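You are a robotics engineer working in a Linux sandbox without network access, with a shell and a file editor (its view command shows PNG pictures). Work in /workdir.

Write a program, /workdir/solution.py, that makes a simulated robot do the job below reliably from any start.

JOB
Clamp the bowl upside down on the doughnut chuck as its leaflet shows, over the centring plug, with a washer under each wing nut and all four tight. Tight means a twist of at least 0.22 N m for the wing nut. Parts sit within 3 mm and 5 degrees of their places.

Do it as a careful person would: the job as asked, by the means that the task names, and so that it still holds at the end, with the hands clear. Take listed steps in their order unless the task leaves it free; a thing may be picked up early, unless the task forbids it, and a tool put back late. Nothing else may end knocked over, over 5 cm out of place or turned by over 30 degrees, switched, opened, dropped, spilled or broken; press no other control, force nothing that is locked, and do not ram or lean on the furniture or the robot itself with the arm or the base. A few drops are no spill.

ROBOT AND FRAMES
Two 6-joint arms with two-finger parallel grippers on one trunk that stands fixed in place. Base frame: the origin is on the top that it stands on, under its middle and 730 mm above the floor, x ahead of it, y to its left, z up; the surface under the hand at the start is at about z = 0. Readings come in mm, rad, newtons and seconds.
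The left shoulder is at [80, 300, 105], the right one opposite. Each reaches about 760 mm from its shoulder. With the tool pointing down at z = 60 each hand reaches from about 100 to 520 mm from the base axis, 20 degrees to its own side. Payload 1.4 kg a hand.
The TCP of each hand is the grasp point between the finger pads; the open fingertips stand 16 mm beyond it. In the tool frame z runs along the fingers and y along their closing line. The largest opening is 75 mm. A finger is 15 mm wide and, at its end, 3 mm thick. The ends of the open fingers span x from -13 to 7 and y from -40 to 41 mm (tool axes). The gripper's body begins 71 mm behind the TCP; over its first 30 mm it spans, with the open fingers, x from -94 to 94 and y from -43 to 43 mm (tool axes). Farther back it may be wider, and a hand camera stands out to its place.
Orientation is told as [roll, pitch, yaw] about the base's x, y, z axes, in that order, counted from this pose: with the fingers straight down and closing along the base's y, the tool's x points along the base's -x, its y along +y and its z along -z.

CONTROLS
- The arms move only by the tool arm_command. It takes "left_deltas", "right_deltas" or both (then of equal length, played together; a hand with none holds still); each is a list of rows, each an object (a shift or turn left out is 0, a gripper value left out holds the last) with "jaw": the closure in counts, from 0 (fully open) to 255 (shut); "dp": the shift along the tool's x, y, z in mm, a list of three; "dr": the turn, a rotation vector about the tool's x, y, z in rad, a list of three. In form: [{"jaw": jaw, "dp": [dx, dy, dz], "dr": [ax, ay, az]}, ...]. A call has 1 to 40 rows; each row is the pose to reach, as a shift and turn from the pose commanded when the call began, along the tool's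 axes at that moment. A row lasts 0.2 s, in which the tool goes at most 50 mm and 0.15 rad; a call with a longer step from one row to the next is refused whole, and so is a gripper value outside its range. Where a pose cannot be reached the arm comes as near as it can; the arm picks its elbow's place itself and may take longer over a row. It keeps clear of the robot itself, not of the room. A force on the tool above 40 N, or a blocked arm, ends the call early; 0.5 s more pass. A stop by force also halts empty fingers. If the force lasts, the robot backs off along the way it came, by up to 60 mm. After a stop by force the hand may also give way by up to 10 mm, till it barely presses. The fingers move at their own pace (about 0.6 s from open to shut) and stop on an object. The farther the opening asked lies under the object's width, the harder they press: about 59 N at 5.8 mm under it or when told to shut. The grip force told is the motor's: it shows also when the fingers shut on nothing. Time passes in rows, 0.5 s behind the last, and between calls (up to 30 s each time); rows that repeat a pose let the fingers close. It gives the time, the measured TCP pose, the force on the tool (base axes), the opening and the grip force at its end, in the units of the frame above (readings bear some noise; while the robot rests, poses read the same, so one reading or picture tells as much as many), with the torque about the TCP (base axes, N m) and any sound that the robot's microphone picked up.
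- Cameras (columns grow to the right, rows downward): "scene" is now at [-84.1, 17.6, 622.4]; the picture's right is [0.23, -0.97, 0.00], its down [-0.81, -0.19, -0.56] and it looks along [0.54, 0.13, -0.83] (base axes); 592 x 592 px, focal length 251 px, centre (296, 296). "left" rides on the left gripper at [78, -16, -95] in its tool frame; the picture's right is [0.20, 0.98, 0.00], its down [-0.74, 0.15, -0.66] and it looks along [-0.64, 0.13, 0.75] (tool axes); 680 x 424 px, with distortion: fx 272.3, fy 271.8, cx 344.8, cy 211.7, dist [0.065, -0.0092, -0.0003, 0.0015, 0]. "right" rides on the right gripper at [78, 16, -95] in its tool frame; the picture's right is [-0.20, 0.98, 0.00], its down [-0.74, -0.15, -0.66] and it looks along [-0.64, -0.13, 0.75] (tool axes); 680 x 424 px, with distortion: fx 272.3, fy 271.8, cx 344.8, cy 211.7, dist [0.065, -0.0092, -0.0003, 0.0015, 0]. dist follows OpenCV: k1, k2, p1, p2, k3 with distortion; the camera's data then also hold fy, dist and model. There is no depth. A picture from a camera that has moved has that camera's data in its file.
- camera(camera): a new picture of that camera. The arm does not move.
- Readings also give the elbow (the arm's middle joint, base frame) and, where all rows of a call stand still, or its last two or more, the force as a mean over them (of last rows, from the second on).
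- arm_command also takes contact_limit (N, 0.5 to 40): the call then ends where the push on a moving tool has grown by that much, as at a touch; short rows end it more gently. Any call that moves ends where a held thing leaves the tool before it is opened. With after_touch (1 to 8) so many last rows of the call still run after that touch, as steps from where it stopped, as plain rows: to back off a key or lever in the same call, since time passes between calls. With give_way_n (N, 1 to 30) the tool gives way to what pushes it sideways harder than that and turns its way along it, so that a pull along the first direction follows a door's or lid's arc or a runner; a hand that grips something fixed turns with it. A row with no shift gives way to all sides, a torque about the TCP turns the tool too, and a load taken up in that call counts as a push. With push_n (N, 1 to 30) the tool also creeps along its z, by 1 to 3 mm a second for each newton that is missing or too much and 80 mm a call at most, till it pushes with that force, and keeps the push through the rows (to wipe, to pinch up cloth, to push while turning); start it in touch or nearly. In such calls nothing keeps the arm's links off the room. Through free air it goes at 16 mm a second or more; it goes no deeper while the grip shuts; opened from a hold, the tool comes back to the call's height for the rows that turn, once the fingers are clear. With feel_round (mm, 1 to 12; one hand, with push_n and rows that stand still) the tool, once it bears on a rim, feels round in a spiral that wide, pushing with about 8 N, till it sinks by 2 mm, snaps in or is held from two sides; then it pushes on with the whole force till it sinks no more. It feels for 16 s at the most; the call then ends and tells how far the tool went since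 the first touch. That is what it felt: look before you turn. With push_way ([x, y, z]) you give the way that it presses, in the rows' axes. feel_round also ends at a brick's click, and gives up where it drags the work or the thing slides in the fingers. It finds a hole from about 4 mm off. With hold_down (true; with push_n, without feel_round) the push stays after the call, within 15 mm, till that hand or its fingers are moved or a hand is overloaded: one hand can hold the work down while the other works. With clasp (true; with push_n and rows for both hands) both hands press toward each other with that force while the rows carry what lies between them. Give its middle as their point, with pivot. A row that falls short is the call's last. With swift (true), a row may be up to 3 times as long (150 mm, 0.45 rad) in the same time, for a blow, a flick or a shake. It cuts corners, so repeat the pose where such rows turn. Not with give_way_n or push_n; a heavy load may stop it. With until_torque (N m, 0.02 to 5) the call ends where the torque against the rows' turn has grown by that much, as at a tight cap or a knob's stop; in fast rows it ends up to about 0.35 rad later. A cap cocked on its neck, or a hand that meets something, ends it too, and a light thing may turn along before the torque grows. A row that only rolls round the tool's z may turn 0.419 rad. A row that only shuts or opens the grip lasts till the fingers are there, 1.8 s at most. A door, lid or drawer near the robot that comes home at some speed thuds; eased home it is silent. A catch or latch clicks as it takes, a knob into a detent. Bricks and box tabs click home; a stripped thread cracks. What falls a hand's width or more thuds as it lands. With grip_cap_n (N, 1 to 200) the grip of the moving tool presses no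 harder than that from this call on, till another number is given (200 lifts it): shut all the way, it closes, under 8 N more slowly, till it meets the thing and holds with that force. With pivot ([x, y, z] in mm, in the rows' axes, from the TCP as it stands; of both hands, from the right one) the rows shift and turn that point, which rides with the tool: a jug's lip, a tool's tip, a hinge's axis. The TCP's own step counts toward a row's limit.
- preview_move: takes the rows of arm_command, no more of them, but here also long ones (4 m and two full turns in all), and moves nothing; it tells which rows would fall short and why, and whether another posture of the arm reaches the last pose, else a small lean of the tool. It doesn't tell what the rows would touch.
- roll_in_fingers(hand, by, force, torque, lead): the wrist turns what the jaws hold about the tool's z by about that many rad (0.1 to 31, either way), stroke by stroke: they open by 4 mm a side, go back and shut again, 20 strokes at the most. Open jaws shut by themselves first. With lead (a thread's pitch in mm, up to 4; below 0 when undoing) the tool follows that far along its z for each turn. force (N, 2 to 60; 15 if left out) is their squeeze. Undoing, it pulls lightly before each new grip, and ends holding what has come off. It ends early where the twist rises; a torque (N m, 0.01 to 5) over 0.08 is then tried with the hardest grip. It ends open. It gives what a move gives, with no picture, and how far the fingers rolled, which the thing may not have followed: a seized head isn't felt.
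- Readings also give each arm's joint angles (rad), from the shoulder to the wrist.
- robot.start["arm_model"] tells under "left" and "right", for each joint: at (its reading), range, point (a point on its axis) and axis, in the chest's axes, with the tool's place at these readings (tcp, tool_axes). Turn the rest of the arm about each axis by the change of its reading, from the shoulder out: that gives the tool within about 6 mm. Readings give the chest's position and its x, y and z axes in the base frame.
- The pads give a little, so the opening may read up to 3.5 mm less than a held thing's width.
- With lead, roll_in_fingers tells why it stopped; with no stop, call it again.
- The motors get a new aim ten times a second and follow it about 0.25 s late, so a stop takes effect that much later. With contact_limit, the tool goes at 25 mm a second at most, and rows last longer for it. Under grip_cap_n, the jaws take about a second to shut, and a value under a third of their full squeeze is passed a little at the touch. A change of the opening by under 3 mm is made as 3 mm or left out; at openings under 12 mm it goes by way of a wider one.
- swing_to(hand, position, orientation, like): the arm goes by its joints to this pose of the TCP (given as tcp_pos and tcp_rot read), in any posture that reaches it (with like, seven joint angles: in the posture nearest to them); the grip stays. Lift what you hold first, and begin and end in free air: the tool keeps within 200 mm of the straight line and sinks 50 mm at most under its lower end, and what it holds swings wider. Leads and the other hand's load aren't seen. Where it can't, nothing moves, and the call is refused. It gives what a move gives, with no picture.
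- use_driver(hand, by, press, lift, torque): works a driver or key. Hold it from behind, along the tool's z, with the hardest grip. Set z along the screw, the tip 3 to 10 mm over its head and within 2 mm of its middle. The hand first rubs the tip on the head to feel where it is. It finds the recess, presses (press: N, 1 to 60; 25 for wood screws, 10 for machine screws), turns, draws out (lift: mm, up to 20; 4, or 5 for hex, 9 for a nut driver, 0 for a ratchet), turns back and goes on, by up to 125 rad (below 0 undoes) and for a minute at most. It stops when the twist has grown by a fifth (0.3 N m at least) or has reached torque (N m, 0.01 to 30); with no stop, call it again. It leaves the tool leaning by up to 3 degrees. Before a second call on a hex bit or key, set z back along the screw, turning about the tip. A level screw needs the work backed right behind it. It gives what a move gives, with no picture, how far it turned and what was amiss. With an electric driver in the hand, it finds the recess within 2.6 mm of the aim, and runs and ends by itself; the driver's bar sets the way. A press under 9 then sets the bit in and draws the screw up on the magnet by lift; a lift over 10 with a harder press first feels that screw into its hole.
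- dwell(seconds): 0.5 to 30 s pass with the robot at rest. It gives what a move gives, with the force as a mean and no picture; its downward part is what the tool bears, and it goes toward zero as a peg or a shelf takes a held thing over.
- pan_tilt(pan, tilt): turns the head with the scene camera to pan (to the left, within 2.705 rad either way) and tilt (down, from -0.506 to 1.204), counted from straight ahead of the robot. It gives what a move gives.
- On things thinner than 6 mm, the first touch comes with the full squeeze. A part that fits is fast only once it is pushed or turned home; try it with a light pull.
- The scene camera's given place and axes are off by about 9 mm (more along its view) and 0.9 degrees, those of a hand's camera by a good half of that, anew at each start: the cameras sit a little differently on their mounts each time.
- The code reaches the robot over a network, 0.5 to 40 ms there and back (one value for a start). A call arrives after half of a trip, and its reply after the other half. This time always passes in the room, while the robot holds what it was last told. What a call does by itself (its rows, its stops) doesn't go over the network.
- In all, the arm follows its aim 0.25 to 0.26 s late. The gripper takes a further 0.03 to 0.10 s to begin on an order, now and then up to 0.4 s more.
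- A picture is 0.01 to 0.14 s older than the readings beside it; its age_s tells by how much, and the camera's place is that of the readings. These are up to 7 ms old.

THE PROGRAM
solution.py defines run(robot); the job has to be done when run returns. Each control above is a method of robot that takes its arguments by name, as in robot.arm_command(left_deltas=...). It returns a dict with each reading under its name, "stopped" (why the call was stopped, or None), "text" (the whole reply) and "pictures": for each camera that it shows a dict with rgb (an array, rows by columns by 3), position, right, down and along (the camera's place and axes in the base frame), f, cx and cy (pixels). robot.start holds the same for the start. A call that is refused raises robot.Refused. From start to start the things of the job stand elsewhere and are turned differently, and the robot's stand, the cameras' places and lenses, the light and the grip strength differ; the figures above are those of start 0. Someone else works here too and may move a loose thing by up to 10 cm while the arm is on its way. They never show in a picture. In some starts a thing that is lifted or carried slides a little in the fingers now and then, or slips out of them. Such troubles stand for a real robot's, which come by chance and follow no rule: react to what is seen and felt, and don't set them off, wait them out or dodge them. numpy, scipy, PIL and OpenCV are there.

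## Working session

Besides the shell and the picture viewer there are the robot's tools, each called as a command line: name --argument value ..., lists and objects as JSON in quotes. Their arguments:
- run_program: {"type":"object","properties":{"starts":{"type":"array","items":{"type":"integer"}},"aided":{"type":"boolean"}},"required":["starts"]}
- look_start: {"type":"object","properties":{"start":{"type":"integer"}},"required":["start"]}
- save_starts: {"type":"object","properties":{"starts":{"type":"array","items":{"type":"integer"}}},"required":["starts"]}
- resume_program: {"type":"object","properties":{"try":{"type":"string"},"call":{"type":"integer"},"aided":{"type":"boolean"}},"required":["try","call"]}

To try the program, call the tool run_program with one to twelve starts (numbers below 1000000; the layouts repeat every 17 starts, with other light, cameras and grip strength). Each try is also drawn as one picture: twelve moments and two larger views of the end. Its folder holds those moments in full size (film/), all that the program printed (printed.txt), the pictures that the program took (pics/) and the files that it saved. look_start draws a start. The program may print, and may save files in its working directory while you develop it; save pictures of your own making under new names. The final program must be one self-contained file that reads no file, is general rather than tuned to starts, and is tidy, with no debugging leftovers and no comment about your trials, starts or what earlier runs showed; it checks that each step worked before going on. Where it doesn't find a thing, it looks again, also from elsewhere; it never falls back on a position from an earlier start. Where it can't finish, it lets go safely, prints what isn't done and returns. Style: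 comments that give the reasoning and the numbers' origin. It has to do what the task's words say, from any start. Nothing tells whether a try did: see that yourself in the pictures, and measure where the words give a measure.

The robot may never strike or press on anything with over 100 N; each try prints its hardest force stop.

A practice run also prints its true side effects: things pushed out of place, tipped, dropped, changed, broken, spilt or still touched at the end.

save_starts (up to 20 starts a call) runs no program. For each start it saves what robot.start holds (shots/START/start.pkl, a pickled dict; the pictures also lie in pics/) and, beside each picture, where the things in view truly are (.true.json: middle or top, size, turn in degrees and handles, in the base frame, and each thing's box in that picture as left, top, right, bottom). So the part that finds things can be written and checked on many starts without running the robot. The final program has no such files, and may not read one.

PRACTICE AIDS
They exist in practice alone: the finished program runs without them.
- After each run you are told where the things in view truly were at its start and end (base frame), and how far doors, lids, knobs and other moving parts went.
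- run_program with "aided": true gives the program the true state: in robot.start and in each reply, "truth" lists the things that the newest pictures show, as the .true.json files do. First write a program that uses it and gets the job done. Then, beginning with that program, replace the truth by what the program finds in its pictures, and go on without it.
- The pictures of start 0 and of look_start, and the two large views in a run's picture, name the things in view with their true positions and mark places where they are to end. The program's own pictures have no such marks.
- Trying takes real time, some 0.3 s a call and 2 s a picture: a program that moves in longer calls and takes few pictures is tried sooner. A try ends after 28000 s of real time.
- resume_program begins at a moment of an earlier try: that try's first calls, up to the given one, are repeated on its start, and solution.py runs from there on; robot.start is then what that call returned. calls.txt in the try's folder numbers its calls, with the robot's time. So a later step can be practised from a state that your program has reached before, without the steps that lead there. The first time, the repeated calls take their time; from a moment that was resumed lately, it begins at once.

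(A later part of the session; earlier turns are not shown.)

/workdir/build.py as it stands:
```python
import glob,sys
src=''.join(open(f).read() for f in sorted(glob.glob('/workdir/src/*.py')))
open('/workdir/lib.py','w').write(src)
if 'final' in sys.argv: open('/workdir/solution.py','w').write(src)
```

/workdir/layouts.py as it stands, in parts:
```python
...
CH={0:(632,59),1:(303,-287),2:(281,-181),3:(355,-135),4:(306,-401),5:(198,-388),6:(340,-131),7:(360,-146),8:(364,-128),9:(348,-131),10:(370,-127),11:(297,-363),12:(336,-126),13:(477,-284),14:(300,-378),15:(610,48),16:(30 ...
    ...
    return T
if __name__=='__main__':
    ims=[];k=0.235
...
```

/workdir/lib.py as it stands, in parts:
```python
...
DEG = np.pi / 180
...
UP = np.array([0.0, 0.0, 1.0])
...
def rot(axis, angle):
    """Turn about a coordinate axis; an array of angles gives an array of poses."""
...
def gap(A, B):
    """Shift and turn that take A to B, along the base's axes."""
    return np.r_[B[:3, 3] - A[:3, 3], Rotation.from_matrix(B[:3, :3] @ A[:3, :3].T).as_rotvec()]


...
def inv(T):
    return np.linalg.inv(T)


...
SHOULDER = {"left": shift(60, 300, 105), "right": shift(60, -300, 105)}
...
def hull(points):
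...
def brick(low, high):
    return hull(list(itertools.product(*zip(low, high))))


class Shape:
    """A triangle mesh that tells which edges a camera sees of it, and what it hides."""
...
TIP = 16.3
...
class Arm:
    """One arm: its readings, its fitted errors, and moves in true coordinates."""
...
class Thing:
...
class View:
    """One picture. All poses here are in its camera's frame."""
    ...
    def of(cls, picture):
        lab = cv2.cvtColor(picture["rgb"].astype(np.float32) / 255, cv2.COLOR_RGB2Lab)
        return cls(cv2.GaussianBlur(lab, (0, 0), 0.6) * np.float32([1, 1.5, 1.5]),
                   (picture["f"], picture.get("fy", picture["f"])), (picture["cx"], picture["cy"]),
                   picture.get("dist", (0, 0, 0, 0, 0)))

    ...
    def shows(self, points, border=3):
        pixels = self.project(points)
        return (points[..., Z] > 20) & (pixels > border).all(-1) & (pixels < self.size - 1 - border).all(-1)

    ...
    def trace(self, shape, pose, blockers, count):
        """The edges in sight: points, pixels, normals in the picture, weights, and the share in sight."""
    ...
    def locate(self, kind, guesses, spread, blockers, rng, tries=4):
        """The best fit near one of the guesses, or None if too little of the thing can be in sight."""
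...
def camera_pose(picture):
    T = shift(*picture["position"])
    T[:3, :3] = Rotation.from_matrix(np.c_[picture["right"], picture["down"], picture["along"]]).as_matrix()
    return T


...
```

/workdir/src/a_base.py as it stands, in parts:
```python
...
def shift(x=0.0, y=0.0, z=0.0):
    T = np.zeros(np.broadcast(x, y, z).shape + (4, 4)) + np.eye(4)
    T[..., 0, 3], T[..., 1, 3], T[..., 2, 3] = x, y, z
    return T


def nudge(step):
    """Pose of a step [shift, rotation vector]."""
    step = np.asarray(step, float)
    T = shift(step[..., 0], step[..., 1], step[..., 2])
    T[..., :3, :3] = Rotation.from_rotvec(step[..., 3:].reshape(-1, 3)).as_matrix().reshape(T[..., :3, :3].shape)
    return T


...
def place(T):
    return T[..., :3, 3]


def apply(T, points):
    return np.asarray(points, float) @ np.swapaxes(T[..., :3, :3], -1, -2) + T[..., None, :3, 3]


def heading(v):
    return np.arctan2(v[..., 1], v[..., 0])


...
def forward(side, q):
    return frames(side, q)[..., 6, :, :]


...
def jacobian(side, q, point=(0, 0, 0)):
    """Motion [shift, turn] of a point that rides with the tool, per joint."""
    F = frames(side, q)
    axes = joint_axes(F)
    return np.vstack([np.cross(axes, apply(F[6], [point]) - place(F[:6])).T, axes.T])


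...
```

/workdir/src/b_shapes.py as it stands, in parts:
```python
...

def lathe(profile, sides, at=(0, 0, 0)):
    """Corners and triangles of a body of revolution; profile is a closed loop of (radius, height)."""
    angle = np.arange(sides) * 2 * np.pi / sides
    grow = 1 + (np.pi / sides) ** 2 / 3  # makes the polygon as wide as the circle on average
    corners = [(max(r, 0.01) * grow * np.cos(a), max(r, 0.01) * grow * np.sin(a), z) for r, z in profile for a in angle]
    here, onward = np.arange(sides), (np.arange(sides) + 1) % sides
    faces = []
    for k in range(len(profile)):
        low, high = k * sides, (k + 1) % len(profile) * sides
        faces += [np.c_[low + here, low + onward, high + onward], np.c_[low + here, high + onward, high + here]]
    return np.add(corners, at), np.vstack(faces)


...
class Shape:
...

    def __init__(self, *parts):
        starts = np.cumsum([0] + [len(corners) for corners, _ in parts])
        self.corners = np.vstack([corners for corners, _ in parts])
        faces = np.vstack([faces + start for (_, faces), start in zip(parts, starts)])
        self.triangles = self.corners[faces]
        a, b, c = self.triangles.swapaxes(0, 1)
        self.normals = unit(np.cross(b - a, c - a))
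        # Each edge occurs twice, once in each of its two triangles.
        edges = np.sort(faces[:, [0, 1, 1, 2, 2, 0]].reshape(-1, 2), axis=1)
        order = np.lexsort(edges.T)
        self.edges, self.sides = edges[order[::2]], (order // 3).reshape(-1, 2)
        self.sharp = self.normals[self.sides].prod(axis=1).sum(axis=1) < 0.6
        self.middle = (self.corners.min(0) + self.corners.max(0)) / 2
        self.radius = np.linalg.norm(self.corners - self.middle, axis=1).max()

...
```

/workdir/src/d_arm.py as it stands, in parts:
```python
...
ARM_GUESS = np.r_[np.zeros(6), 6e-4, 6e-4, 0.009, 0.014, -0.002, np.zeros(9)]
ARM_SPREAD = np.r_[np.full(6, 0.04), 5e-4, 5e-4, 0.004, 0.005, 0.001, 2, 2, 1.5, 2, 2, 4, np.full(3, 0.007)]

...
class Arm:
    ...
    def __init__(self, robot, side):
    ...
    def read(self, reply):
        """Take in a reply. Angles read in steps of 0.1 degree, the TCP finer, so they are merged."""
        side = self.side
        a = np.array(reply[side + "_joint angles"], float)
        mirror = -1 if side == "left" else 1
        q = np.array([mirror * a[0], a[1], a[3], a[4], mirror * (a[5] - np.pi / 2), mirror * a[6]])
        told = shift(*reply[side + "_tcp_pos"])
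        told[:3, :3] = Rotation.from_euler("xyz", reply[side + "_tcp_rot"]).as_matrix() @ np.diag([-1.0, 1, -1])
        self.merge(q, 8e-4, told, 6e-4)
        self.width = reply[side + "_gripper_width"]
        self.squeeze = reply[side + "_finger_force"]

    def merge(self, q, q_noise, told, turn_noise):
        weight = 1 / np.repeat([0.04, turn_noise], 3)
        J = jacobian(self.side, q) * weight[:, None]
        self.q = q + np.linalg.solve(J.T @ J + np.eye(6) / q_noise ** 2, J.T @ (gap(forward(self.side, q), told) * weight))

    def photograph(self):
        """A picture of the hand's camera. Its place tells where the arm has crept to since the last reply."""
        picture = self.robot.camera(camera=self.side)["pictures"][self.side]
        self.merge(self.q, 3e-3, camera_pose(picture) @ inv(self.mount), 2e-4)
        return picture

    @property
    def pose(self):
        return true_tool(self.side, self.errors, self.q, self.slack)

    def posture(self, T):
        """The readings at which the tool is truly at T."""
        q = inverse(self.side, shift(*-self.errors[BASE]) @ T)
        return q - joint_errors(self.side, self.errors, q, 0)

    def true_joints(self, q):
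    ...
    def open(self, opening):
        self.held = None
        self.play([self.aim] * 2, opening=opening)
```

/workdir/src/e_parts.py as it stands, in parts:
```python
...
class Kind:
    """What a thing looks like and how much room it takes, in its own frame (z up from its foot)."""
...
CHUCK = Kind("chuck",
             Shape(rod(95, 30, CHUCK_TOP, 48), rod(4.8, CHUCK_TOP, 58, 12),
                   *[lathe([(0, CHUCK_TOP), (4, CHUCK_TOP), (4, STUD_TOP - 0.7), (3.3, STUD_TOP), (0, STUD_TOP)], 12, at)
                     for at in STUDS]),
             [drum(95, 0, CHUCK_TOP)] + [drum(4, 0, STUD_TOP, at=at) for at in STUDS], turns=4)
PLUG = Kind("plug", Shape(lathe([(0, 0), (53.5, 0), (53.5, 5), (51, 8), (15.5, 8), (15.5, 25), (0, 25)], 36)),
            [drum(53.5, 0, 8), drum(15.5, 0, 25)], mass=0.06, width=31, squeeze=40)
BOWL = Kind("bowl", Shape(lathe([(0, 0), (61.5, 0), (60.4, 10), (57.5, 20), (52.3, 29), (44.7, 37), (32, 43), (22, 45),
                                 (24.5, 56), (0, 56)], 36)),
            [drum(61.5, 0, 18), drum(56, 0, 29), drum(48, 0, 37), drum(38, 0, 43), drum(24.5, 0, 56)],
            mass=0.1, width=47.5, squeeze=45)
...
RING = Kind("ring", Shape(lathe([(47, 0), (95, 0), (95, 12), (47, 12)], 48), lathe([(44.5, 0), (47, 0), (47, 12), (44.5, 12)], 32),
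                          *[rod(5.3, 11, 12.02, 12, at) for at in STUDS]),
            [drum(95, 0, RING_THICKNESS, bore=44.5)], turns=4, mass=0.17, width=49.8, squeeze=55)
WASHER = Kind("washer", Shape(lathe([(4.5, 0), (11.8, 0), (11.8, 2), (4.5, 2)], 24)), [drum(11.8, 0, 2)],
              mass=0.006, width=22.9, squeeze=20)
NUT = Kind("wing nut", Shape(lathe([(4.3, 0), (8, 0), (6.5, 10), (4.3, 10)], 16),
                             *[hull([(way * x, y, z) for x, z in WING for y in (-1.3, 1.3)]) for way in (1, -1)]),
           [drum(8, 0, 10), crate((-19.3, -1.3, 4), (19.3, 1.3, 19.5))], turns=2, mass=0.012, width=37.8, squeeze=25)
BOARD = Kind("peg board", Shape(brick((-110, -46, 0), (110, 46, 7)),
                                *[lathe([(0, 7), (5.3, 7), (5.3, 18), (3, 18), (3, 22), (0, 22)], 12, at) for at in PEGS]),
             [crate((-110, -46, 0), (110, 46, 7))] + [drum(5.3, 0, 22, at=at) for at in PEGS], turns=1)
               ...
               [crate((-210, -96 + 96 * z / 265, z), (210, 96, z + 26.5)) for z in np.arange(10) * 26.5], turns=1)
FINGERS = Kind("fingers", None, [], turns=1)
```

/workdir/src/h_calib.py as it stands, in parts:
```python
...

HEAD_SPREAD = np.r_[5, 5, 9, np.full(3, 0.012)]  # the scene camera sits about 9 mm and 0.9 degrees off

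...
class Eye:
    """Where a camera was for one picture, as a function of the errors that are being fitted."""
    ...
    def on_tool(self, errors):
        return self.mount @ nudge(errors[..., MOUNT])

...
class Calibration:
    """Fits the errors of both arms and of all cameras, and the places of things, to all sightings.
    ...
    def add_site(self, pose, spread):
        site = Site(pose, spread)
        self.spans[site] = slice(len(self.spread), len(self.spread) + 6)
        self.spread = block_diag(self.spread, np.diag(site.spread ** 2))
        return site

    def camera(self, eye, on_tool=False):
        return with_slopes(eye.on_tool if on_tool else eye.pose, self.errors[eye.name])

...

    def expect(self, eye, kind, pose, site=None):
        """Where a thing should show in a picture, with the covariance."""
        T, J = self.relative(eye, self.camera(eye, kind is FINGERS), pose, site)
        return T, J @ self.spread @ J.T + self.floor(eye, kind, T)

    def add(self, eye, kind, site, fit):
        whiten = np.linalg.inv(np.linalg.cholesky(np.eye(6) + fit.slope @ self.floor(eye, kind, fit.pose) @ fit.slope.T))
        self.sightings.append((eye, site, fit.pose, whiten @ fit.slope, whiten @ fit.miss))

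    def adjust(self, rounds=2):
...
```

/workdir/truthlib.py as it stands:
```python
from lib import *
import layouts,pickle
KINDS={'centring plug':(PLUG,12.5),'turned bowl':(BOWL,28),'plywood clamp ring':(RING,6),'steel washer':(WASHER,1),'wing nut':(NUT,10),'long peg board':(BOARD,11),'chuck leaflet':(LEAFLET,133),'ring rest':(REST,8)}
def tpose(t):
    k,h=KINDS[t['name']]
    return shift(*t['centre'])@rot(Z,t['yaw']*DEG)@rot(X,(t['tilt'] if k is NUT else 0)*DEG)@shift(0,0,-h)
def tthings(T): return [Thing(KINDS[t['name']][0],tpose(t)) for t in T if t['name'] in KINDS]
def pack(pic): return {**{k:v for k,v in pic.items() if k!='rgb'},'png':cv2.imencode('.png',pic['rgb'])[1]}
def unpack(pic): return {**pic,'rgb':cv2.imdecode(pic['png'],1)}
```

```bash
cd /workdir && cat >> truthlib.py <<'EOF'
def load(s):
    D=pickle.load(open(f'/workdir/data/s{s}.pkl','rb'))
    class R: start={**D['start'],'pictures':D['pics']}
    return D,R
np.set_printoptions(precision=2,suppress=True,linewidth=170)
EOF
cat > t8.py <<'EOF'
from truthlib import *
NOM={'left':nudge([77.85,-16.05,-94.7,-0.5997,-0.4877,1.3034]),'right':nudge([77.85,16.05,-94.7,-0.5151,-0.6323,1.6896])}
for s in (18,20):
    D,R=load(s)
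    for side in NOM:
        a=Arm(R,side); print(s,side,'start',gap(forward(side,a.q)@NOM[side],camera_pose(D['pics'][side]))*[1,1,1,1e3,1e3,1e3], place(forward(side,a.q))-R.start[side+'_tcp_pos'])
        for l in D['log']:
            if l['cam']==side: print('   ',gap(forward(side,l['q'])@NOM[side],camera_pose(l['pic']))*[1,1,1,1e3,1e3,1e3],l['q'])
print({k:v for k,v in R.start.items() if k not in('pictures','truth','text')})
EOF
python3 t8.py
```

```text
18 left start [ 2.16 -0.17 -1.39 -1.11 -0.41  1.04] [ 0.   -0.01 -0.  ]
    [ 1.92 -0.64 -0.86  0.16  0.23 -0.11] [-0.29 -0.15  1.78  1.43  0.04 -0.1 ]
    [ 0.88 -1.76 -0.46 -0.14  0.02 -0.61] [-0.03 -0.29  2.03  1.36  0.52  1.77]
    [ 1.76  0.49 -0.06 -0.7  -0.01 -0.6 ] [-0.83  0.13  1.58  1.25 -0.73 -1.53]
    [ 1.95 -1.56 -0.6  -0.56  0.86 -0.14] [-0.08  0.27  1.51  0.83  0.42  0.86]
    [ 2.06 -0.89 -0.45 -0.16  0.05 -0.24] [ 0.47 -0.22  2.1   1.32  0.54  0.8 ]
    [ 2.48 -0.06 -0.98  0.58 -0.32  0.86] [-0.03  0.14  1.86  0.75  0.32 -1.  ]
    [ 1.47 -0.76 -1.01 -0.2   0.21  0.95] [-1.   -0.    1.88  1.39  0.   -0.11]
18 right start [ 0.37 -0.62 -0.15  0.23 -1.01  0.22] [ 0.02 -0.    0.01]
    [ 0.03 -0.8  -0.37  0.22  0.07  0.42] [-1.53 -0.31  1.99  1.4  -0.   -0.08]
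    [ 0.07 -1.01 -0.35 -0.26 -0.85  0.74] [-1.64 -0.14  1.93  1.37 -0.35 -1.53]
    [ 0.03 -0.72  0.03 -0.26 -0.18  0.54] [ 0.42 -0.3   1.86  1.35  0.44  1.02]
    [ 0.11 -0.68 -0.2  -0.53  0.12  0.27] [-0.15  0.14  1.54  1.39  0.42 -0.46]
    [-0.06 -1.08 -0.24  0.31 -0.49  0.32] [-1.05 -0.3   1.98  1.45  0.19  1.19]
    [ 0.26 -0.53 -0.06 -0.41 -0.39  1.01] [-0.34 -0.17  1.74  1.36 -0.44 -1.33]
    [-0.1  -0.46 -0.51 -0.64 -0.19 -0.56] [ 0.94 -0.13  2.09  0.65 -0.03  0.04]
    [ 0.32 -0.35 -0.24  0.14 -0.44  0.53] [ 0.57  0.31  1.71  0.48 -0.01 -0.35]
    [ 0.42 -0.66 -0.35  0.21 -0.51  0.28] [ 0.35  0.26  1.62  0.98 -0.17 -0.16]
20 left start [-0.88 -0.66  0.09 -0.75  1.99  2.79] [ 0.02 -0.01  0.01]
    [-0.83 -0.83 -0.13 -1.02  2.77  1.97] [-0.11 -0.31  1.82  1.28 -0.08  0.04]
    [-0.64 -0.85  0.11 -0.67  2.12  2.02] [-0.74 -0.2   2.01  1.44 -0.51 -1.89]
    [-0.8  -0.33  0.   -0.16  2.76  2.02] [-0.77  0.3   1.41  1.42  0.52  1.75]
    [-0.98 -0.58 -0.12 -0.81  3.11  3.5 ] [-1.29  0.29  1.26  1.36 -0.2   0.36]
    [-0.48 -0.51 -0.11 -0.15  1.42  1.75] [-0.74  0.25  1.4   1.12  0.25 -0.96]
    [-1.14 -0.48  0.12 -0.86  2.28  1.72] [ 0.41 -0.13  2.01  1.28  0.65  1.23]
    [-0.9  -0.55  0.06 -0.82  2.14  1.15] [-0.82 -0.28  2.19  0.61  0.47  0.94]
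    [-1.04 -0.52  0.02 -0.72  2.9   2.  ] [-0.69  0.04  1.8   1.36  0.04  0.07]
    [-0.86 -1.13  0.02 -0.15  2.19  1.69] [-0.38  0.21  1.83  0.43  0.13  0.13]
    [-0.66 -0.65  0.13 -0.42  1.85  1.31] [ 0.14 -0.27  2.17  0.84 -0.01  0.02]
    [-0.81 -0.77  0.13 -1.5   3.01  1.22] [-0.05 -0.02  1.89  0.97 -0.02 -0.01]
20 right start [-0.27  0.31  0.   -0.17  2.58  1.96] [ 0. -0.  0.]
    [-0.22  0.49  0.07 -0.44  2.4   1.57] [-0.63 -0.18  1.89  1.24  0.01 -0.01]
    [-0.62 -0.17 -0.16 -0.87  2.57  2.88] [-1.01 -0.3   2.08  1.13 -0.65 -1.74]
    [-0.93  0.39 -0.25 -2.14  3.43  3.16] [ 1.21  0.07  1.62  1.28  0.04 -1.44]
    [-0.45  0.43 -0.02  0.08  2.67  1.69] [ 0.82 -0.15  1.98  1.08 -0.17  1.4 ]
    [-0.87  0.33  0.01 -1.23  2.64  1.86] [ 0.83 -0.08  1.46  1.43  0.24  0.02]
    [-0.65  0.3   0.02 -0.47  2.6   1.69] [-0.51 -0.21  1.81  1.32  0.11  1.53]
    [-0.46  0.1   0.08  0.13  3.11  2.35] [ 1.05 -0.24  1.95  1.12 -0.08 -0.69]
{'stopped': None, 'time_s': 0.0, 'left_tcp_pos': [395.9, 296.1, 115.2], 'left_tcp_rot': [-0.005, 0.019, 0.0], 'left_wrist_force': [0.5, 0.3, -0.7], 'left_moment': [0.02, -0.01, -0.01], 'left_gripper_width': 74.9, 'left_finger_force': 0.0, 'left_joint angles': [0.009, 0.442, 0.0, 1.326, 1.393, 1.566, 0.009], 'left_elbow': [193.0, 299.1, 343.9], 'right_tcp_pos': [396.6, -295.7, 121.3], 'right_tcp_rot': [0.005, 0.03, -0.007], 'right_wrist_force': [-0.5, 0.7, 0.0], 'right_moment': [-0.02, 0.01, -0.01], 'right_gripper_width': 74.9, 'right_finger_force': 0.0, 'right_joint angles': [0.007, 0.456, 0.0, 1.283, 1.433, 1.564, 0.016], 'right_elbow': [196.1, -299.0, 342.1], 'chest position': [-0.1, 0.1, 104.8], 'chest axes': [[1.0, 0.0, 0.0], [0.0, 1.0, 0.0], [0.0, 0.0, 1.0]], 'head pan, tilt': [-0.161, 0.962], 'arm_model': {'left': {'at': [0.0082, 0.4407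, 0.0, 1.32715, 1.39277, 1.56556, 0.0089], 'range': [[-2.58309, 3.01942], [-1.53589, 2.05949], [0.0, 0.0], [0.03491, 3.05433], [-1.53589, 1.53589], [0.03491, 3.10669], [-2.05949, 2.05949]], 'point': [[60.0, 300.0, -40.9], [80.0, 299.8, 0.0], [80.0, 299.8, 0.0], [192.6, 298.9, 238.8], [444.6, 296.8, 249.7], [482.7, 296.6, 174.9], [442.5, 296.7, 140.4]], 'axis': [[0.0, 0.0, -1.0], [0.0082, 1.0, 0.0], [0.0, 0.0, 0.0], [0.0082, 1.0, 0.0], [0.0082, 1.0, 0.0], [0.9998, -0.0082, -0.0191], [0.0191, 0.0051, 0.9998]], 'slides': [False, False, False, False, False, False, False], 'tcp': [396.0, 296.0, 10.3], 'tool_axes': [[-0.9998, -0.0008, 0.0191], [-0.0009, 1.0, -0.005], [-0.0191, -0.0051, -0.9998]]}, 'right': {'at': [0.00733, 0.4564, 0.0, 1.28334, 1.43222, 1.56451, 0.01518], 'range': [[-2.58309, 3.01942], [-1.53589, 2.05949], [0.0, 0.0], [0.03491, 3.05433], [-1.53589, 1.53589], [0.03491, 3.10669], [-2.05949, 2.05949]], 'point': [[60.0, -300.0, -40.9], [80.0, -299.8, 0.0], [80.0, -299.8, 0.0], [196.3, -299.0, 237.0], [447.9, -297.1, 255.0], [485.2, -296.9, 179.8], [444.6, -297.0, 145.7]], 'axis': [[0.0, 0.0, 1.0], [-0.0073, 1.0, 0.0], [0.0, 0.0, 0.0], [-0.0073, 1.0, 0.0], [-0.0073, 1.0, 0.0], [-0.9995, -0.0073, 0.0302], [-0.0303, 0.0061, -0.9995]], 'slides': [False, False, False, False, False, False, False], 'tcp': [396.7, -295.8, 16.1], 'tool_axes': [[-0.9995, 0.0078, 0.0303], [0.008, 1.0, 0.0059], [-0.0303, 0.0061, -0.9995]]}}}
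```

```bash
cd /workdir && cat > t8.py <<'EOF'
from truthlib import *
NOM={'left':nudge([77.85,-16.05,-94.7,-0.5997,-0.4877,1.3034]),'right':nudge([77.85,16.05,-94.7,-0.5151,-0.6323,1.6896])}
for s in range(17,25):
    D,R=load(s)
    for side in NOM:
        A=[];b=[]
        for l in D['log']:
            if l['cam']==side:
                C=forward(side,l['q'])@NOM[side]; b.append(gap(C,camera_pose(l['pic']))*[1,1,1,1e3,1e3,1e3]); A.append(np.c_[np.eye(3),C[:3,:3]])
        A=np.vstack(A);b=np.array(b)
        x=[np.linalg.lstsq(A,b[:,k:k+3].ravel(),rcond=None)[0] for k in (0,3)]
        print(s,side,x[0],x[1],np.std(A@x[0]-b[:,:3].ravel()).round(2),np.std(A@x[1]-b[:,3:].ravel()).round(2))
EOF
python3 t8.py
```

```text
17 left [-0.66  0.24  0.06 -0.08 -0.01 -0.23] [-1.3   1.4   1.78 -0.04 -0.46  0.31] 0.1 0.45
17 right [ 0.05  0.46 -0.07  0.2   0.09 -0.16] [-1.43  1.7   1.22 -0.34 -0.14  0.09] 0.14 0.41
18 left [ 1.1  -0.36  0.09 -0.17 -0.1   1.36] [ 0.17  0.12 -0.22 -0.12 -0.05 -0.51] 0.17 0.41
18 right [ 0.   -0.7  -0.16  0.01  0.02  0.24] [-0.02 -0.36  0.29  0.09 -0.   -0.23] 0.15 0.33
19 left [-0.53 -0.95 -0.12 -0.17  0.02 -0.13] [-0.4   0.06  1.41  0.47 -0.55  0.44] 0.13 1.09
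19 right [-0.81  0.16 -0.34  0.03  0.2  -0.21] [ 0.32 -0.17  1.01 -0.24 -0.09 -0.28] 0.15 0.43
20 left [-0.76 -0.57 -0.11 -0.21  0.07 -0.11] [-0.48  2.44  2.7   0.01 -0.94  0.13] 0.14 0.47
20 right [-0.52  0.29 -0.44  0.06  0.31 -0.29] [-0.62  2.84  1.19 -0.05  1.02 -0.35] 0.18 0.52
21 left [ 0.32  0.64  0.    0.01  0.14 -0.12] [ 0.43  0.64  0.93  0.28 -0.85  0.07] 0.13 0.34
21 right [ 0.49 -0.11 -0.12  0.05  0.13 -0.08] [ 0.52  1.07  0.86  0.07 -0.68  0.11] 0.18 0.42
22 left [-0.33 -0.62 -0.36 -0.27  0.29 -0.33] [ 0.61  0.34 -1.63 -0.1  -0.07  0.01] 0.13 0.24
22 right [-0.5   0.15  0.05  0.02  0.03  0.05] [ 0.71  0.24 -2.12  0.2   0.12 -0.34] 0.11 0.31
23 left [ 0.17  0.76 -0.51 -0.06  0.43 -0.39] [-0.37 -0.6   1.06  0.23 -1.04  0.84] 0.18 0.49
23 right [ 0.5   0.07 -0.12 -0.    0.11 -0.03] [-0.13 -0.4   0.97 -0.33 -1.25  0.84] 0.14 0.68
24 left [ 0.5   0.87 -0.25 -0.15  0.2  -0.22] [-0.84 -0.74  1.45  0.12 -1.25  0.64] 0.16 0.42
24 right [ 0.52 -0.12 -0.2   0.07  0.17 -0.21] [-0.74 -0.7   0.87 -0.18 -0.8   0.42] 0.1 0.52
```

```bash
cd /workdir && python3 - <<'EOF'
p='/workdir/src/d_arm.py'; s=open(p).read()
a=s.index("        self.merge(q, 8e-4"); b=s.index("    @property\n    def pose")
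s=s[:a]+'''        weight = 1 / np.repeat([0.1, 6e-4], 3)
        J = jacobian(side, q) * weight[:, None]
        self.q = q + np.linalg.solve(J.T @ J + np.eye(6) / 8e-4 ** 2, J.T @ (gap(forward(side, q), told) * weight))
        self.width = reply[side + "_gripper_width"]
        self.squeeze = reply[side + "_finger_force"]

'''+s[b:]
open(p,'w').write(s)
p='/workdir/src/e_parts.py'; s=open(p).read()
s=s.replace('''FINGERS = Kind("fingers", None, [], turns=1)
''','''

def finger_pair(corners, width):
    return [hull([(x, way * (y + width / 2), z) for x, y, z in corners]) for way in (1, -1)]


def fingertips(width):
    """The clean-edged end of the fingers, in the tool's frame."""
    waist = [(5, 0, 0), (5, 6, 0), (-20.5, 0, 0), (-20.5, 4, 0)]
    tip = [(5, 0, TIP), (5, 3, TIP), (-5.5, 0, TIP), (-5.5, 3, TIP)]
    root = [(5, 0, -31), (5, 15, -31), (-51, 0, -31), (-51, 6, -31)]
    return Kind("fingers", Shape(*finger_pair(tip + waist, width), *finger_pair(waist + root, width)), [], turns=1)


def hand_shape(width):
    """All of the hand that stands in its camera's way."""
    tip = [(x, y, TIP) for x in (5.5, -6) for y in (-0.3, 3.3)]
    waist = [(5.5, -0.3, 0), (5.5, 6.5, 0), (-21, -0.3, 0), (-21, 5, 0)]
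    root = [(5.5, -0.3, -62), (5.5, 28, -62), (5.5, 22, -50), (-85, -0.3, -62), (-85, 10, -62)]
    return Shape(*finger_pair(tip + waist, width), *finger_pair(waist + root, width), brick((-94, -66, -100), (6, 66, -60)))
''')
open(p,'w').write(s)
p='/workdir/src/h_calib.py'; s=open(p).read()
s=s.replace("def expect(self, eye, kind, pose, site=None):","def expect(self, eye, kind, pose, site=None, on_tool=False):").replace("self.camera(eye, kind is FINGERS)","self.camera(eye, on_tool)")
open(p,'w').write(s)
EOF
python3 build.py; cat > vis.py <<'EOF'
from truthlib import *
def draw(im,view,kind,pose,blockers=(),col=(0,255,0),sc=1,n=500):
    _,px,_,w,_=view.trace(kind.shape,pose,blockers,n)
    for (u,v),k in zip(px,w): cv2.circle(im,(int((u+.5)*sc*16-8),int((v+.5)*sc*16-8)),10,col if k==1 else (255,200,0),-1,cv2.LINE_AA,4)
def bgr(pic,sc=1): return cv2.resize(np.ascontiguousarray(pic['rgb'][:,:,::-1]),None,fx=sc,fy=sc,interpolation=cv2.INTER_CUBIC)
def tile(ims,cols,path,sc=1):
    H=max(i.shape[0] for i in ims);W=max(i.shape[1] for i in ims)
    ims=[cv2.copyMakeBorder(i,0,H-i.shape[0],0,W-i.shape[1],0) for i in ims]
    while len(ims)%cols: ims.append(0*ims[0])
    out=np.vstack([np.hstack(ims[i:i+cols]) for i in range(0,len(ims),cols)])
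    cv2.imwrite(path,cv2.resize(out,None,fx=sc,fy=sc,interpolation=cv2.INTER_AREA) if sc!=1 else out)
EOF
cat > cal.py <<'EOF'
import sys,time; from vis import *
def calibrate(s,fingers=True,show=False,verbose=False,kinds=None):
    D,R=load(s); arms={k:Arm(R,k) for k in SHOULDER}; cal=Calibration(arms); rng=np.random.default_rng(0)
    things=[Thing(CHUCK,shift(*layouts.CH[s%17]))]+tthings(D['truth'])
    for t in things:
        t.truth=t.pose
        sp=[15,15,.3,.004,.004,.15 if t.kind.turns else 1e-3]
        if t.kind is RING: sp=[15,15,8,.1,.1,.2]
        if t.kind is NUT: sp=[3,3,3,.1,.1,.1]
        if t.kind is WASHER: sp=[3,3,.5,.02,.02,.001]
        t.site=cal.add_site(t.pose,sp)
    ims=[];rec=[];order=kinds or [CHUCK,BOWL,PLUG,RING,BOARD,NUT,WASHER]
    for i,l in enumerate(D['log']):
        pic=unpack(l['pic']); arm=arms.get(l['cam'])
        if arm: arm.q,arm.slack,arm.width=l['q'],l['slack'],l['width']
        eye=Eye(pic,arm); v=View.of(pic); im=bgr(pic,2) if show else None; msg=[]
        if arm and fingers:
            k=fingertips(arm.width); T,S=cal.expect(eye,k,np.eye(4),on_tool=True); f=v.locate(k,[T],S,[],rng,2)
            msg.append(f'fingers {f.support:.2f}')
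            if f.support>.35: cal.add(eye,k,None,f); cal.adjust(1); rec.append((i,'fingers',f,None))
            if show: draw(im,v,k,f.pose,[],sc=2)
        for t in sorted([t for t in things if t.kind in order],key=lambda t:order.index(t.kind)):
            if not arm and t.kind in (NUT,WASHER): continue
            T,S=cal.expect(eye,t.kind,t.site.pose,t.site)
            d=np.linalg.norm(place(T))
            if not v.shows(apply(T,[t.kind.shape.middle]))[0] or (arm and d>(650 if t.kind.shape.radius>30 else 300)): continue
            C=inv(eye.pose(cal.errors[eye.name]))
            bl=[(u.kind.shape,C@u.site.pose) for u in things if u is not t and u.kind.shape.radius>30]
            if arm: bl.append((hand_shape(arm.width),inv(eye.on_tool(arm.errors))))
            first=t.kind is CHUCK and not any(x[1] is t.site for x in cal.sightings)
            if not first and v.trace(t.kind.shape,T,bl,60)[4]<.55: continue
            f=v.locate(t.kind,[T@rot(Z,a*DEG) for a in range(0,90,15)] if first else [T],S,bl,rng)
            if f is None: continue
            ok=f.support>.45 and f.shown>.55
            msg.append(f'{t.kind.name} {f.support:.2f}'+('' if ok else '!'))
            if ok:
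                if first: t.site.pose=t.site.guess=shift(*layouts.CH[s%17])@rot(Z,heading((inv(C)@f.pose)[:3,0]))
                cal.add(eye,t.kind,t.site,f); cal.adjust(); rec.append((i,t.kind.name,f,things.index(t)))
            if show: draw(im,v,t.kind,f.pose,bl,(0,255,0) if ok else (0,0,255),2)
        if verbose: print(i,l['cam'],*msg,sep=' | ')
        if show: ims.append(im[::-1,::-1] if arm else im)
    cal.adjust(3)
    return D,arms,cal,things,rec,ims
if __name__=='__main__':
    t0=time.time(); D,arms,cal,things,rec,ims=calibrate(int(sys.argv[1]),show=True,verbose=True); print(time.time()-t0)
    for k,e in cal.errors.items(): print(k,e*1e3 if 0 else np.r_[e[:6]/DEG,e[6:11]*1e3,e[11:17],e[17:]/DEG] if k!='scene' else e)
    print(cal.residuals)
    for t in things: print(t.kind.name,gap(t.truth,t.site.pose)*[1,1,1,57,57,57])
    pickle.dump(ims,open('/tmp/ims.pkl','wb')); tile([ims[i] for i in (4,7,9,16)],2,'view/c.png',.62)
EOF
python3 cal.py 20
```

```text
0 | scene | chuck 0.76 | bowl 0.90 | plug 0.75 | ring 0.71 | peg board 0.65
1 | scene | chuck 0.74 | bowl 0.83 | plug 0.79 | ring 0.73 | peg board 0.63
2 | left | fingers 0.24 | ring 0.66 | peg board 0.63 | wing nut 0.37! | washer 0.71 | washer 0.84 | washer 0.87 | washer 0.83
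3 | left | fingers 0.27 | ring 0.71 | peg board 0.53 | wing nut 0.38! | washer 0.71 | washer 0.75
4 | left | fingers 0.27 | chuck 0.80 | bowl 0.81 | plug 0.66
5 | left | fingers 0.29 | chuck 0.76 | bowl 0.87 | plug 0.72
6 | left | fingers 0.26 | chuck 0.76
7 | left | fingers 0.25 | chuck 0.66 | plug 0.65 | peg board 0.56 | wing nut 0.52 | wing nut 0.57 | wing nut 0.37! | washer 0.73 | washer 0.75 | washer 0.75
8 | left | fingers 0.23 | chuck 0.67 | bowl 0.71 | plug 0.70
9 | left | fingers 0.35 | plug 0.71 | ring 0.67 | peg board 0.67 | wing nut 0.70 | washer 0.70 | washer 0.75 | washer 0.78 | washer 0.86
10 | left | fingers 0.30 | ring 0.65 | wing nut 0.42!
11 | left | fingers 0.28 | ring 0.77! | wing nut 0.52 | wing nut 0.46 | washer 0.73 | washer 0.72
12 | left | fingers 0.27 | ring 0.72 | wing nut 0.47 | wing nut 0.46
13 | right | fingers 0.25 | bowl 0.86
14 | right | fingers 0.34 | chuck 0.65 | bowl 0.80
15 | right | fingers 0.28 | plug 0.85 | peg board 0.65
16 | right | fingers 0.26 | chuck 0.76 | plug 0.80
17 | right | fingers 0.23 | chuck 0.74 | peg board 0.58
18 | right | fingers 0.25 | bowl 0.80
19 | right | fingers 0.25 | plug 0.73 | ring 0.71
5.763573408126831
left [ 0.02  0.47 -0.39 -0.49 -0.59  1.16  0.55  0.6   5.91 11.35 -1.88 -0.56 -0.7   0.74 -7.67  0.52  2.22  0.14 -0.32  0.64]
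right [ 0.15 -0.01 -0.64 -0.86 -0.8  -4.17  0.48  0.61 10.9  17.65 -1.96 -2.72 -0.35 -0.63 -5.29  3.85  0.27 -0.89 -0.66 -0.11]
scene [  5.95  -3.6  -24.21  -0.01  -0.    -0.  ]
[0.43 0.81 1.16 1.31 1.86 0.84 0.77 1.3  0.87 2.78 1.88 1.28 1.07 0.6  0.5  0.49 1.24 6.82 0.66 0.82 1.4  1.58 2.05 0.99 1.15 2.84 0.77 1.39 2.33 1.51 1.91 1.15 2.24
 1.41 1.64 1.15 1.03 3.45 2.7  0.87 0.77 1.14 0.64 0.56 0.18 0.71 1.51 1.07 0.62 1.34 1.51 1.18 0.63 0.63 0.8  0.9  1.12 2.67 1.54 1.35 2.04 0.94 1.87 0.59 2.68 2.4 ]
chuck [ 1.85 -0.32 -0.49 -0.09  0.32  0.02]
plug [ 1.3  -0.62  0.84  0.33  0.15  0.  ]
bowl [ 2.   -0.64  0.12 -0.07  0.1   0.  ]
ring [ 2.65  2.82 -4.32  6.46  2.95  0.17]
washer [ 1.92  1.84 -0.28  0.51  0.29 -0.  ]
washer [ 1.33  1.67 -0.2   0.29  1.33  0.  ]
washer [ 1.42  0.44 -0.11  0.25  0.7   0.  ]
washer [ 1.6   0.35 -0.01  0.08  0.26  0.  ]
wing nut [ 0.76  0.35 -0.39  4.47 -1.3  -0.91]
wing nut [0. 0. 0. 0. 0. 0.]
wing nut [ 0.89  1.73 -1.53  0.02 -0.75 -0.18]
wing nut [ 0.91  1.63 -1.13 -0.25  1.33  0.42]
peg board [ 1.72  1.07 -0.24  0.1   0.35  0.15]
leaflet [0. 0. 0. 0. 0. 0.]
ring rest [0. 0. 0. 0. 0. 0.]
```

View /workdir/view/c.png

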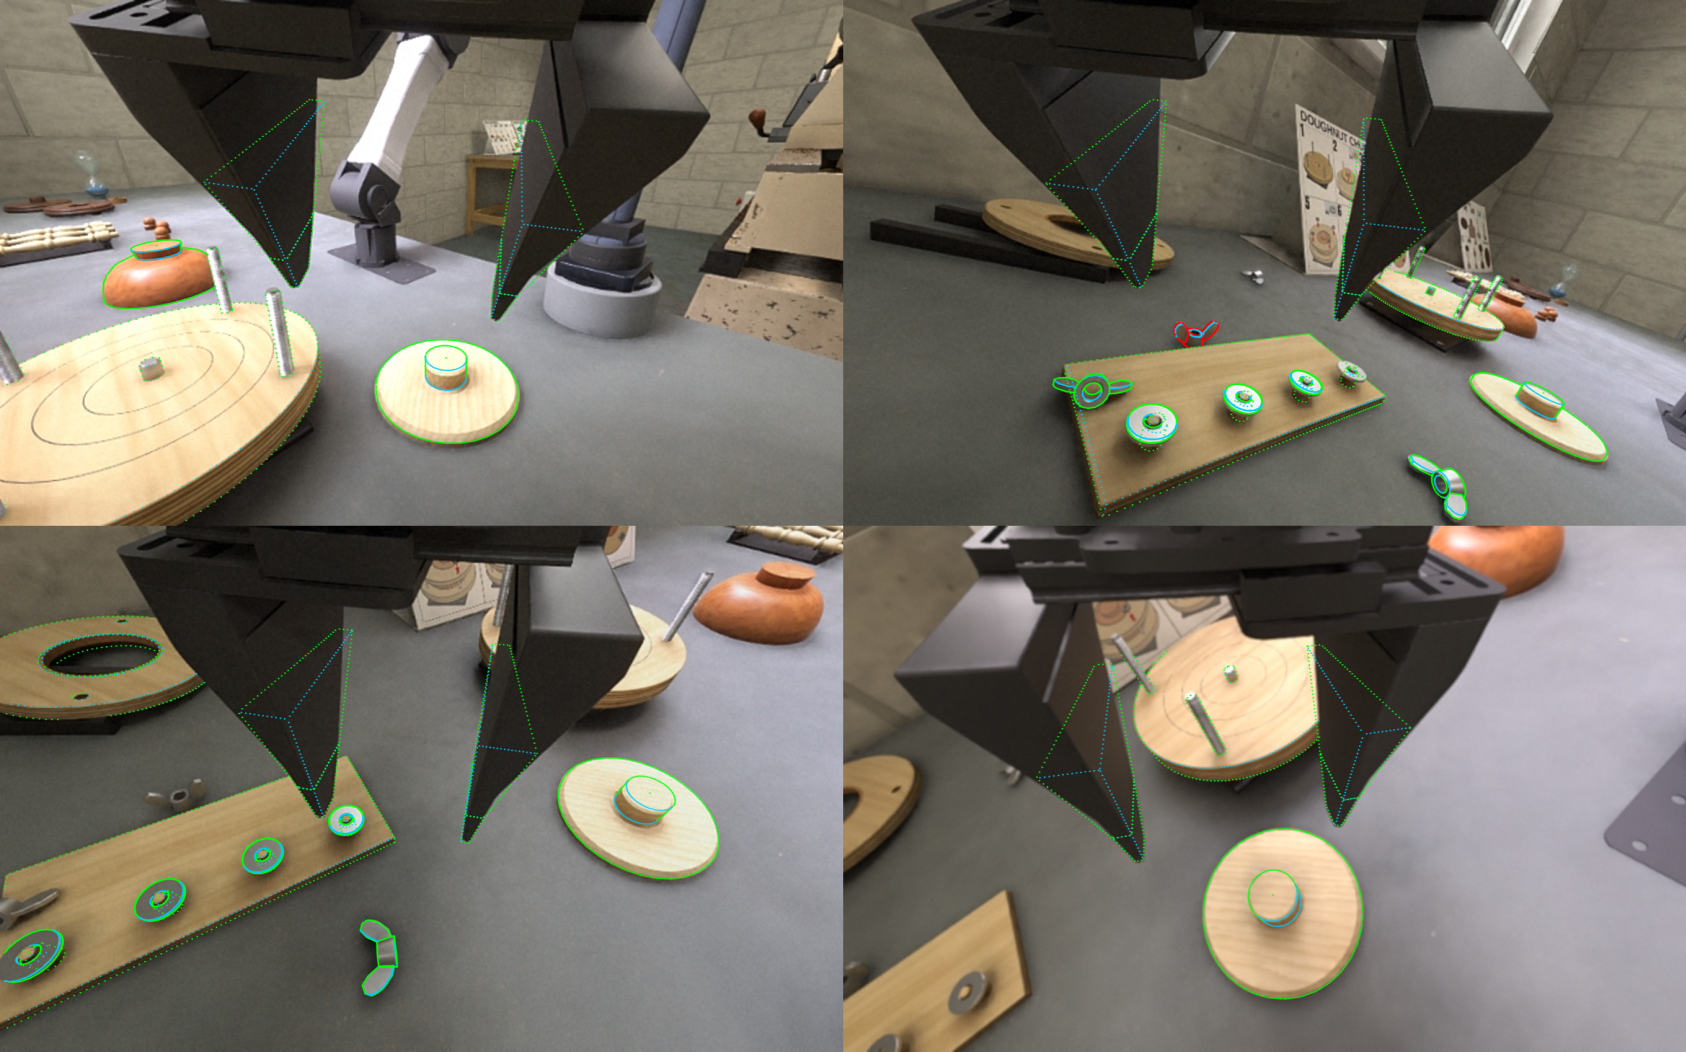

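```bash
cd /workdir && python3 - <<'EOF'
p='/workdir/src/b_shapes.py'; s=open(p).read()
a=s.index("def lathe"); b=s.index("def rod")
s=s[:a]+'''def loft(sections):
    """Corners and triangles of a skin over polygons that run anticlockwise; the last joins the first."""
    count, sides = np.shape(sections)[:2]
    here, onward = np.arange(sides), (np.arange(sides) + 1) % sides
    faces = []
    for k in range(count):
        low, high = k * sides, (k + 1) % count * sides
        faces += [np.c_[low + here, low + onward, high + onward], np.c_[low + here, high + onward, high + here]]
    return np.reshape(sections, (-1, 3)), np.vstack(faces)


def capped(sections):
    sections = np.array(sections, float)
    bottom, top = [0.999 * end.mean(0) + 0.001 * end for end in sections[[0, -1]]]
    return loft([bottom, *sections, top])


def lathe(profile, sides, at=(0, 0, 0)):
    """A body of revolution; profile is a closed loop of (radius, height)."""
    angle = np.arange(sides) * 2 * np.pi / sides
    grow = 1 + (np.pi / sides) ** 2 / 3  # makes the polygon as wide as the circle on average
    circle = grow * np.c_[np.cos(angle), np.sin(angle), 0 * angle]
    return loft([max(r, 0.01) * circle + z * UP + at for r, z in profile])


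'''+s[b:]
s=s.replace("def __init__(self, *parts):","def __init__(self, *parts, crease=0.6):").replace(".sum(axis=1) < 0.6",".sum(axis=1) < crease")
open(p,'w').write(s)
p='/workdir/src/e_parts.py'; s=open(p).read()
s=s[:s.index("def finger_pair")]+'''# Sections of a finger: z, near and far edge along x, and the thickness at each.
FINGER = [(-62, 5, -82, 27, 8), (-51, 5, -71, 21, 7), (0, 5, -20.5, 6, 4), (TIP, 5, -5.5, 3, 3)]


def finger_pair(width, grow=0.0, sections=FINGER):
    inner = width / 2 - grow
    one = np.array([[(far - grow, inner, z + grow), (near + grow, inner, z + grow), (near + grow, inner + a + 2 * grow, z + grow),
                     (far - grow, inner + b + 2 * grow, z + grow)] for z, near, far, a, b in sections])
    return capped(one), capped(one[:, ::-1] * [1, -1, 1])


def fingers(width):
    return Kind("fingers", Shape(*finger_pair(width), crease=-1), [], turns=1)


PALM = brick((-94, -66, -100), (6, 66, -48))


def hand_shape(width):
    """All of the hand that stands in its camera's way, with half a millimetre for blur."""
    return Shape(*finger_pair(width, 0.5), PALM)
'''
open(p,'w').write(s)
p='/workdir/src/d_arm.py'; s=open(p).read()
s=s.replace("2, 2, 1.5, 2, 2, 4, np.full(3, 0.007)","2, 2, 1.5, 4, 4, 6, np.full(3, 0.009)")
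open(p,'w').write(s)
p='/workdir/src/h_calib.py'; s=open(p).read()
s=s.replace("np.r_[5, 5, 9,","np.r_[8, 8, 18,")
open(p,'w').write(s)
p='/workdir/cal.py'; s=open(p).read()
s=s.replace("k=fingertips(arm.width)","k=lib_fingers(arm.width)").replace("f=v.locate(k,[T],S,[],rng,2)","pb=[(Shape(PALM),T)]; f=v.locate(k,[T],S,pb,rng,2)").replace("draw(im,v,k,f.pose,[],sc=2)","draw(im,v,k,f.pose,pb,sc=2)").replace("def calibrate","lib_fingers=fingers\ndef calibrate")
open(p,'w').write(s)
EOF
python3 build.py
cat > calall.py <<'EOF'
from cal import *
from multiprocessing import Pool
cv2.setNumThreads(1)
FING='fing' in sys.argv
def one(s):
    D,arms,cal,things,rec,_=calibrate(s,fingers=FING)
    cams=[]
    for l in D['log']:
        arm=arms.get(l['cam'])
        if arm: arm.q,arm.slack=l['q'],l['slack']
        e=Eye(l['pic'],arm); cams.append((e.pose(cal.errors[e.name]),arm and e.on_tool(arm.errors)))
    out=dict(errors=cal.errors,sig=np.sqrt(np.diag(cal.spread))[:46],cams=cams,things=[(t.kind.name,t.site.pose,t.truth) for t in things],rec=[(i,n,tuple(f),k) for i,n,f,k in rec],res=cal.residuals,mount={k:a.mount for k,a in arms.items()})
    pickle.dump(out,open(f'data/cal{s}.pkl','wb')); return out
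if __name__=='__main__':
    O=Pool(2).map(one,range(17,34))
    sc=np.r_[np.full(6,57.3),np.full(5,1e3),np.ones(6),np.full(3,57.3)]
    for k in ('left','right'):
        E=np.array([o['errors'][k] for o in O])*sc; print(k,'mean',E.mean(0)); print('   std',E.std(0)); print('   sig',np.mean([o['sig'][:20] if k=='left' else o['sig'][20:40] for o in O],0)*sc)
    E=np.array([o['errors']['scene'] for o in O])*[1,1,1,57,57,57]; print('scene',E.mean(0),E.std(0))
    for n in sorted({r[1] for o in O for r in o['rec']}):
        res=[x for o in O for r,x in zip(o['rec'],o['res']) if r[1]==n]; sup=[r[2][1] for o in O for r in o['rec'] if r[1]==n]
        print(n,len(res),'res',np.percentile(res,[50,90,100]),'support',np.percentile(sup,[10,50,90]))
EOF
export OMP_NUM_THREADS=1 OPENBLAS_NUM_THREADS=1; time python3 calall.py
```

```text
left mean [ 0.24  0.37 -0.3   0.06  0.41 -0.34  0.59  0.66  7.86 13.99 -1.99  0.83  2.08  0.15  0.32 -1.21 -0.79 -0.2   0.15  0.1 ]
   std [0.57 0.51 0.61 2.52 1.29 2.01 0.27 0.14 3.4  2.36 0.55 6.14 2.31 1.37 3.2  1.99 5.36 0.36 0.26 0.26]
   sig [0.2  0.29 0.39 0.29 0.09 0.5  0.36 0.49 2.38 4.28 0.56 1.18 1.03 1.22 1.17 1.02 0.75 0.13 0.33 0.37]
right mean [ 0.35 -0.01 -0.08 -0.65  0.65  1.06  0.54  0.6   8.53 13.57 -1.83 -0.19 -1.36 -0.25  0.15  0.05 -0.86 -0.2  -0.09 -0.01]
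   std [0.54 0.33 0.43 1.54 1.05 2.8  0.27 0.12 2.2  1.93 0.54 4.3  1.85 0.68 3.63 2.79 4.83 0.4  0.25 0.23]
   sig [0.24 0.29 0.5  0.39 0.09 0.51 0.42 0.49 2.88 4.44 0.65 1.35 1.11 1.33 1.23 1.24 0.94 0.14 0.33 0.38]
scene [ 1.72  0.83  3.54 -0.23 -0.07 -0.09] [ 3.98  5.2  12.27  0.53  0.29  0.5 ]
bowl 94 res [1.12 2.06 3.4 ] support [0.72 0.83 0.87]
chuck 129 res [1.38 2.66 4.63] support [0.63 0.73 0.79]
peg board 127 res [2.1  5.29 9.08] support [0.54 0.65 0.75]
plug 119 res [2.7  4.23 7.97] support [0.62 0.7  0.76]
ring 133 res [1.39 2.73 8.17] support [0.58 0.71 0.77]
washer 231 res [0.94 1.7  3.24] support [0.63 0.76 0.9 ]
wing nut 100 res [0.87 1.45 2.99] support [0.47 0.55 0.68]
real	0m41.132s
user	1m16.950s
sys	0m0.308s
```

```bash
cd /workdir && cat > t9.py <<'EOF'
from truthlib import *
for s in range(17,34):
    o=pickle.load(open(f'data/cal{s}.pkl','rb'))
    ch=o['things'][0]
    d=np.array([gap(t,p)[:3] for k,(n,p,t) in enumerate(o['things']) if n in('plug','bowl','peg board')])
    print(s,o['errors']['left'][11:17],o['errors']['right'][11:17],'J1',o['errors']['left'][0].round(3),o['errors']['right'][0].round(3),'chuck',place(ch[1]),round(heading(ch[1][:3,0])/DEG),'d',d.mean(0))
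EOF
python3 t9.py
```

```text
17 [-5.56  4.36  0.49 -0.1   2.19  1.41] [-4.16 -3.18 -2.1   0.04 -0.18 -0.77] J1 0.004 -0.003 chuck [636.57  53.61  -0.62] 0 d [ 1.75 -0.91  0.06]
18 [  2.89  -0.27  -0.2    2.08  -2.81 -14.23] [ -0.04  -0.21  -0.01   4.8   -3.74 -13.44] J1 0.006 0.007 chuck [ 305.91 -284.73   -0.47] 0 d [1.31 0.35 0.12]
19 [ 5.97  3.46  1.05 -2.31 -2.23 -0.42] [ 2.91 -2.43 -0.51 -1.94  0.16  4.05] J1 0.001 0.003 chuck [ 303.19 -186.28   -0.35] 0 d [-1.9  -1.17  0.23]
20 [-0.6  -0.74  1.04 -8.48  0.79  2.05] [-2.47 -0.54 -0.59 -6.08  4.78 -0.06] J1 0.001 0.002 chuck [ 356.97 -135.24   -0.44] 0 d [1.71 0.   0.18]
21 [ 2.26  2.95 -1.42  1.9  -1.18 -1.06] [-11.02   1.22   0.95  -6.92  -3.02  -0.12] J1 0.033 0.024 chuck [ 312.58 -381.96   -0.59] 1 d [7.99 0.1  0.39]
22 [12.6   5.4  -3.51  1.22 -0.15  2.26] [ 2.68 -3.99  0.09  3.8   1.53  6.65] J1 0.012 0.019 chuck [ 209.43 -380.84   -0.29] 1 d [2.84 3.09 0.16]
23 [ 2.64 -0.15 -0.86  2.05 -4.37 -6.16] [ 0.45 -1.9  -0.98  3.48 -3.9   3.59] J1 0.003 0.009 chuck [ 355.2  -135.71   -0.48] 0 d [ 0.69 -0.22  0.28]
24 [-7.4   5.31  2.42  1.03 -1.29 -2.96] [ 6.23 -3.6   0.24  0.8  -1.6  -6.05] J1 -0.009 -0.005 chuck [ 353.71 -139.33   -0.23] -1 d [-1.05 -3.37  0.1 ]
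25 [ 7.07  1.31  0.09  2.23 -0.34 -6.7 ] [-3.99 -2.48  0.89  0.66 -2.88 -2.58] J1 0.011 0.008 chuck [ 357.76 -136.18   -0.48] 0 d [ 1.92 -0.55  0.15]
26 [ 1.63  0.11 -0.11 -4.33 -2.54 -0.31] [ 2.14 -0.   -0.4   0.63  2.27  0.27] J1 -0.012 0.01 chuck [ 353.57 -137.34   -0.32] 0 d [-0.89 -1.32  0.12]
27 [-1.12 -0.09  0.91  4.04 -3.32  7.22] [ 5.61 -2.68 -0.25 -2.21  3.59  2.61] J1 -0.008 -0.008 chuck [ 352.8 -136.4   -0.2] 90 d [-0.93 -1.49  0.04]
28 [ 7.13  1.41 -0.65 -0.64 -1.63 -4.93] [ 4.55 -1.09 -0.71  5.42 -1.98 -5.17] J1 0.004 0.021 chuck [ 304.93 -384.47   -0.46] 0 d [0.14 0.18 0.16]
29 [-15.23   6.71   2.61  -1.8   -1.7    1.32] [-0.98 -2.8  -0.3  -2.28  0.94 -1.55] J1 -0.004 -0.006 chuck [ 358.44 -138.33   -0.38] 0 d [ 3.07 -3.08  0.04]
30 [ 3.08 -0.87  0.6  -1.13 -4.91 -1.37] [-3.08 -0.2  -0.42  6.08  4.9   1.34] J1 0.011 0.006 chuck [ 489.76 -266.07   -0.75] 45 d [3.38 0.93 0.12]
31 [ 1.51  1.16 -0.21  5.39  0.2   9.26] [ 0.94 -1.99  0.23 -0.7   2.41 -7.82] J1 0.003 -0.006 chuck [ 304.96 -386.33   -0.21] 90 d [-0.78 -1.23  0.12]
32 [-1.78  3.48 -0.22  1.79  1.85 -3.03] [-5.2  -0.67 -0.07 -0.26 -2.24  1.15] J1 0.008 0.015 chuck [636.63  57.84  -0.36] 0 d [1.76 1.92 0.03]
33 [-0.95  1.88  0.44  2.56  0.92  4.18] [ 2.25  3.48 -0.35 -2.7  -0.24  3.31] J1 0.008 0.008 chuck [ 304.78 -387.98   -0.5 ] 0 d [-0.78 -2.19  0.11]
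```

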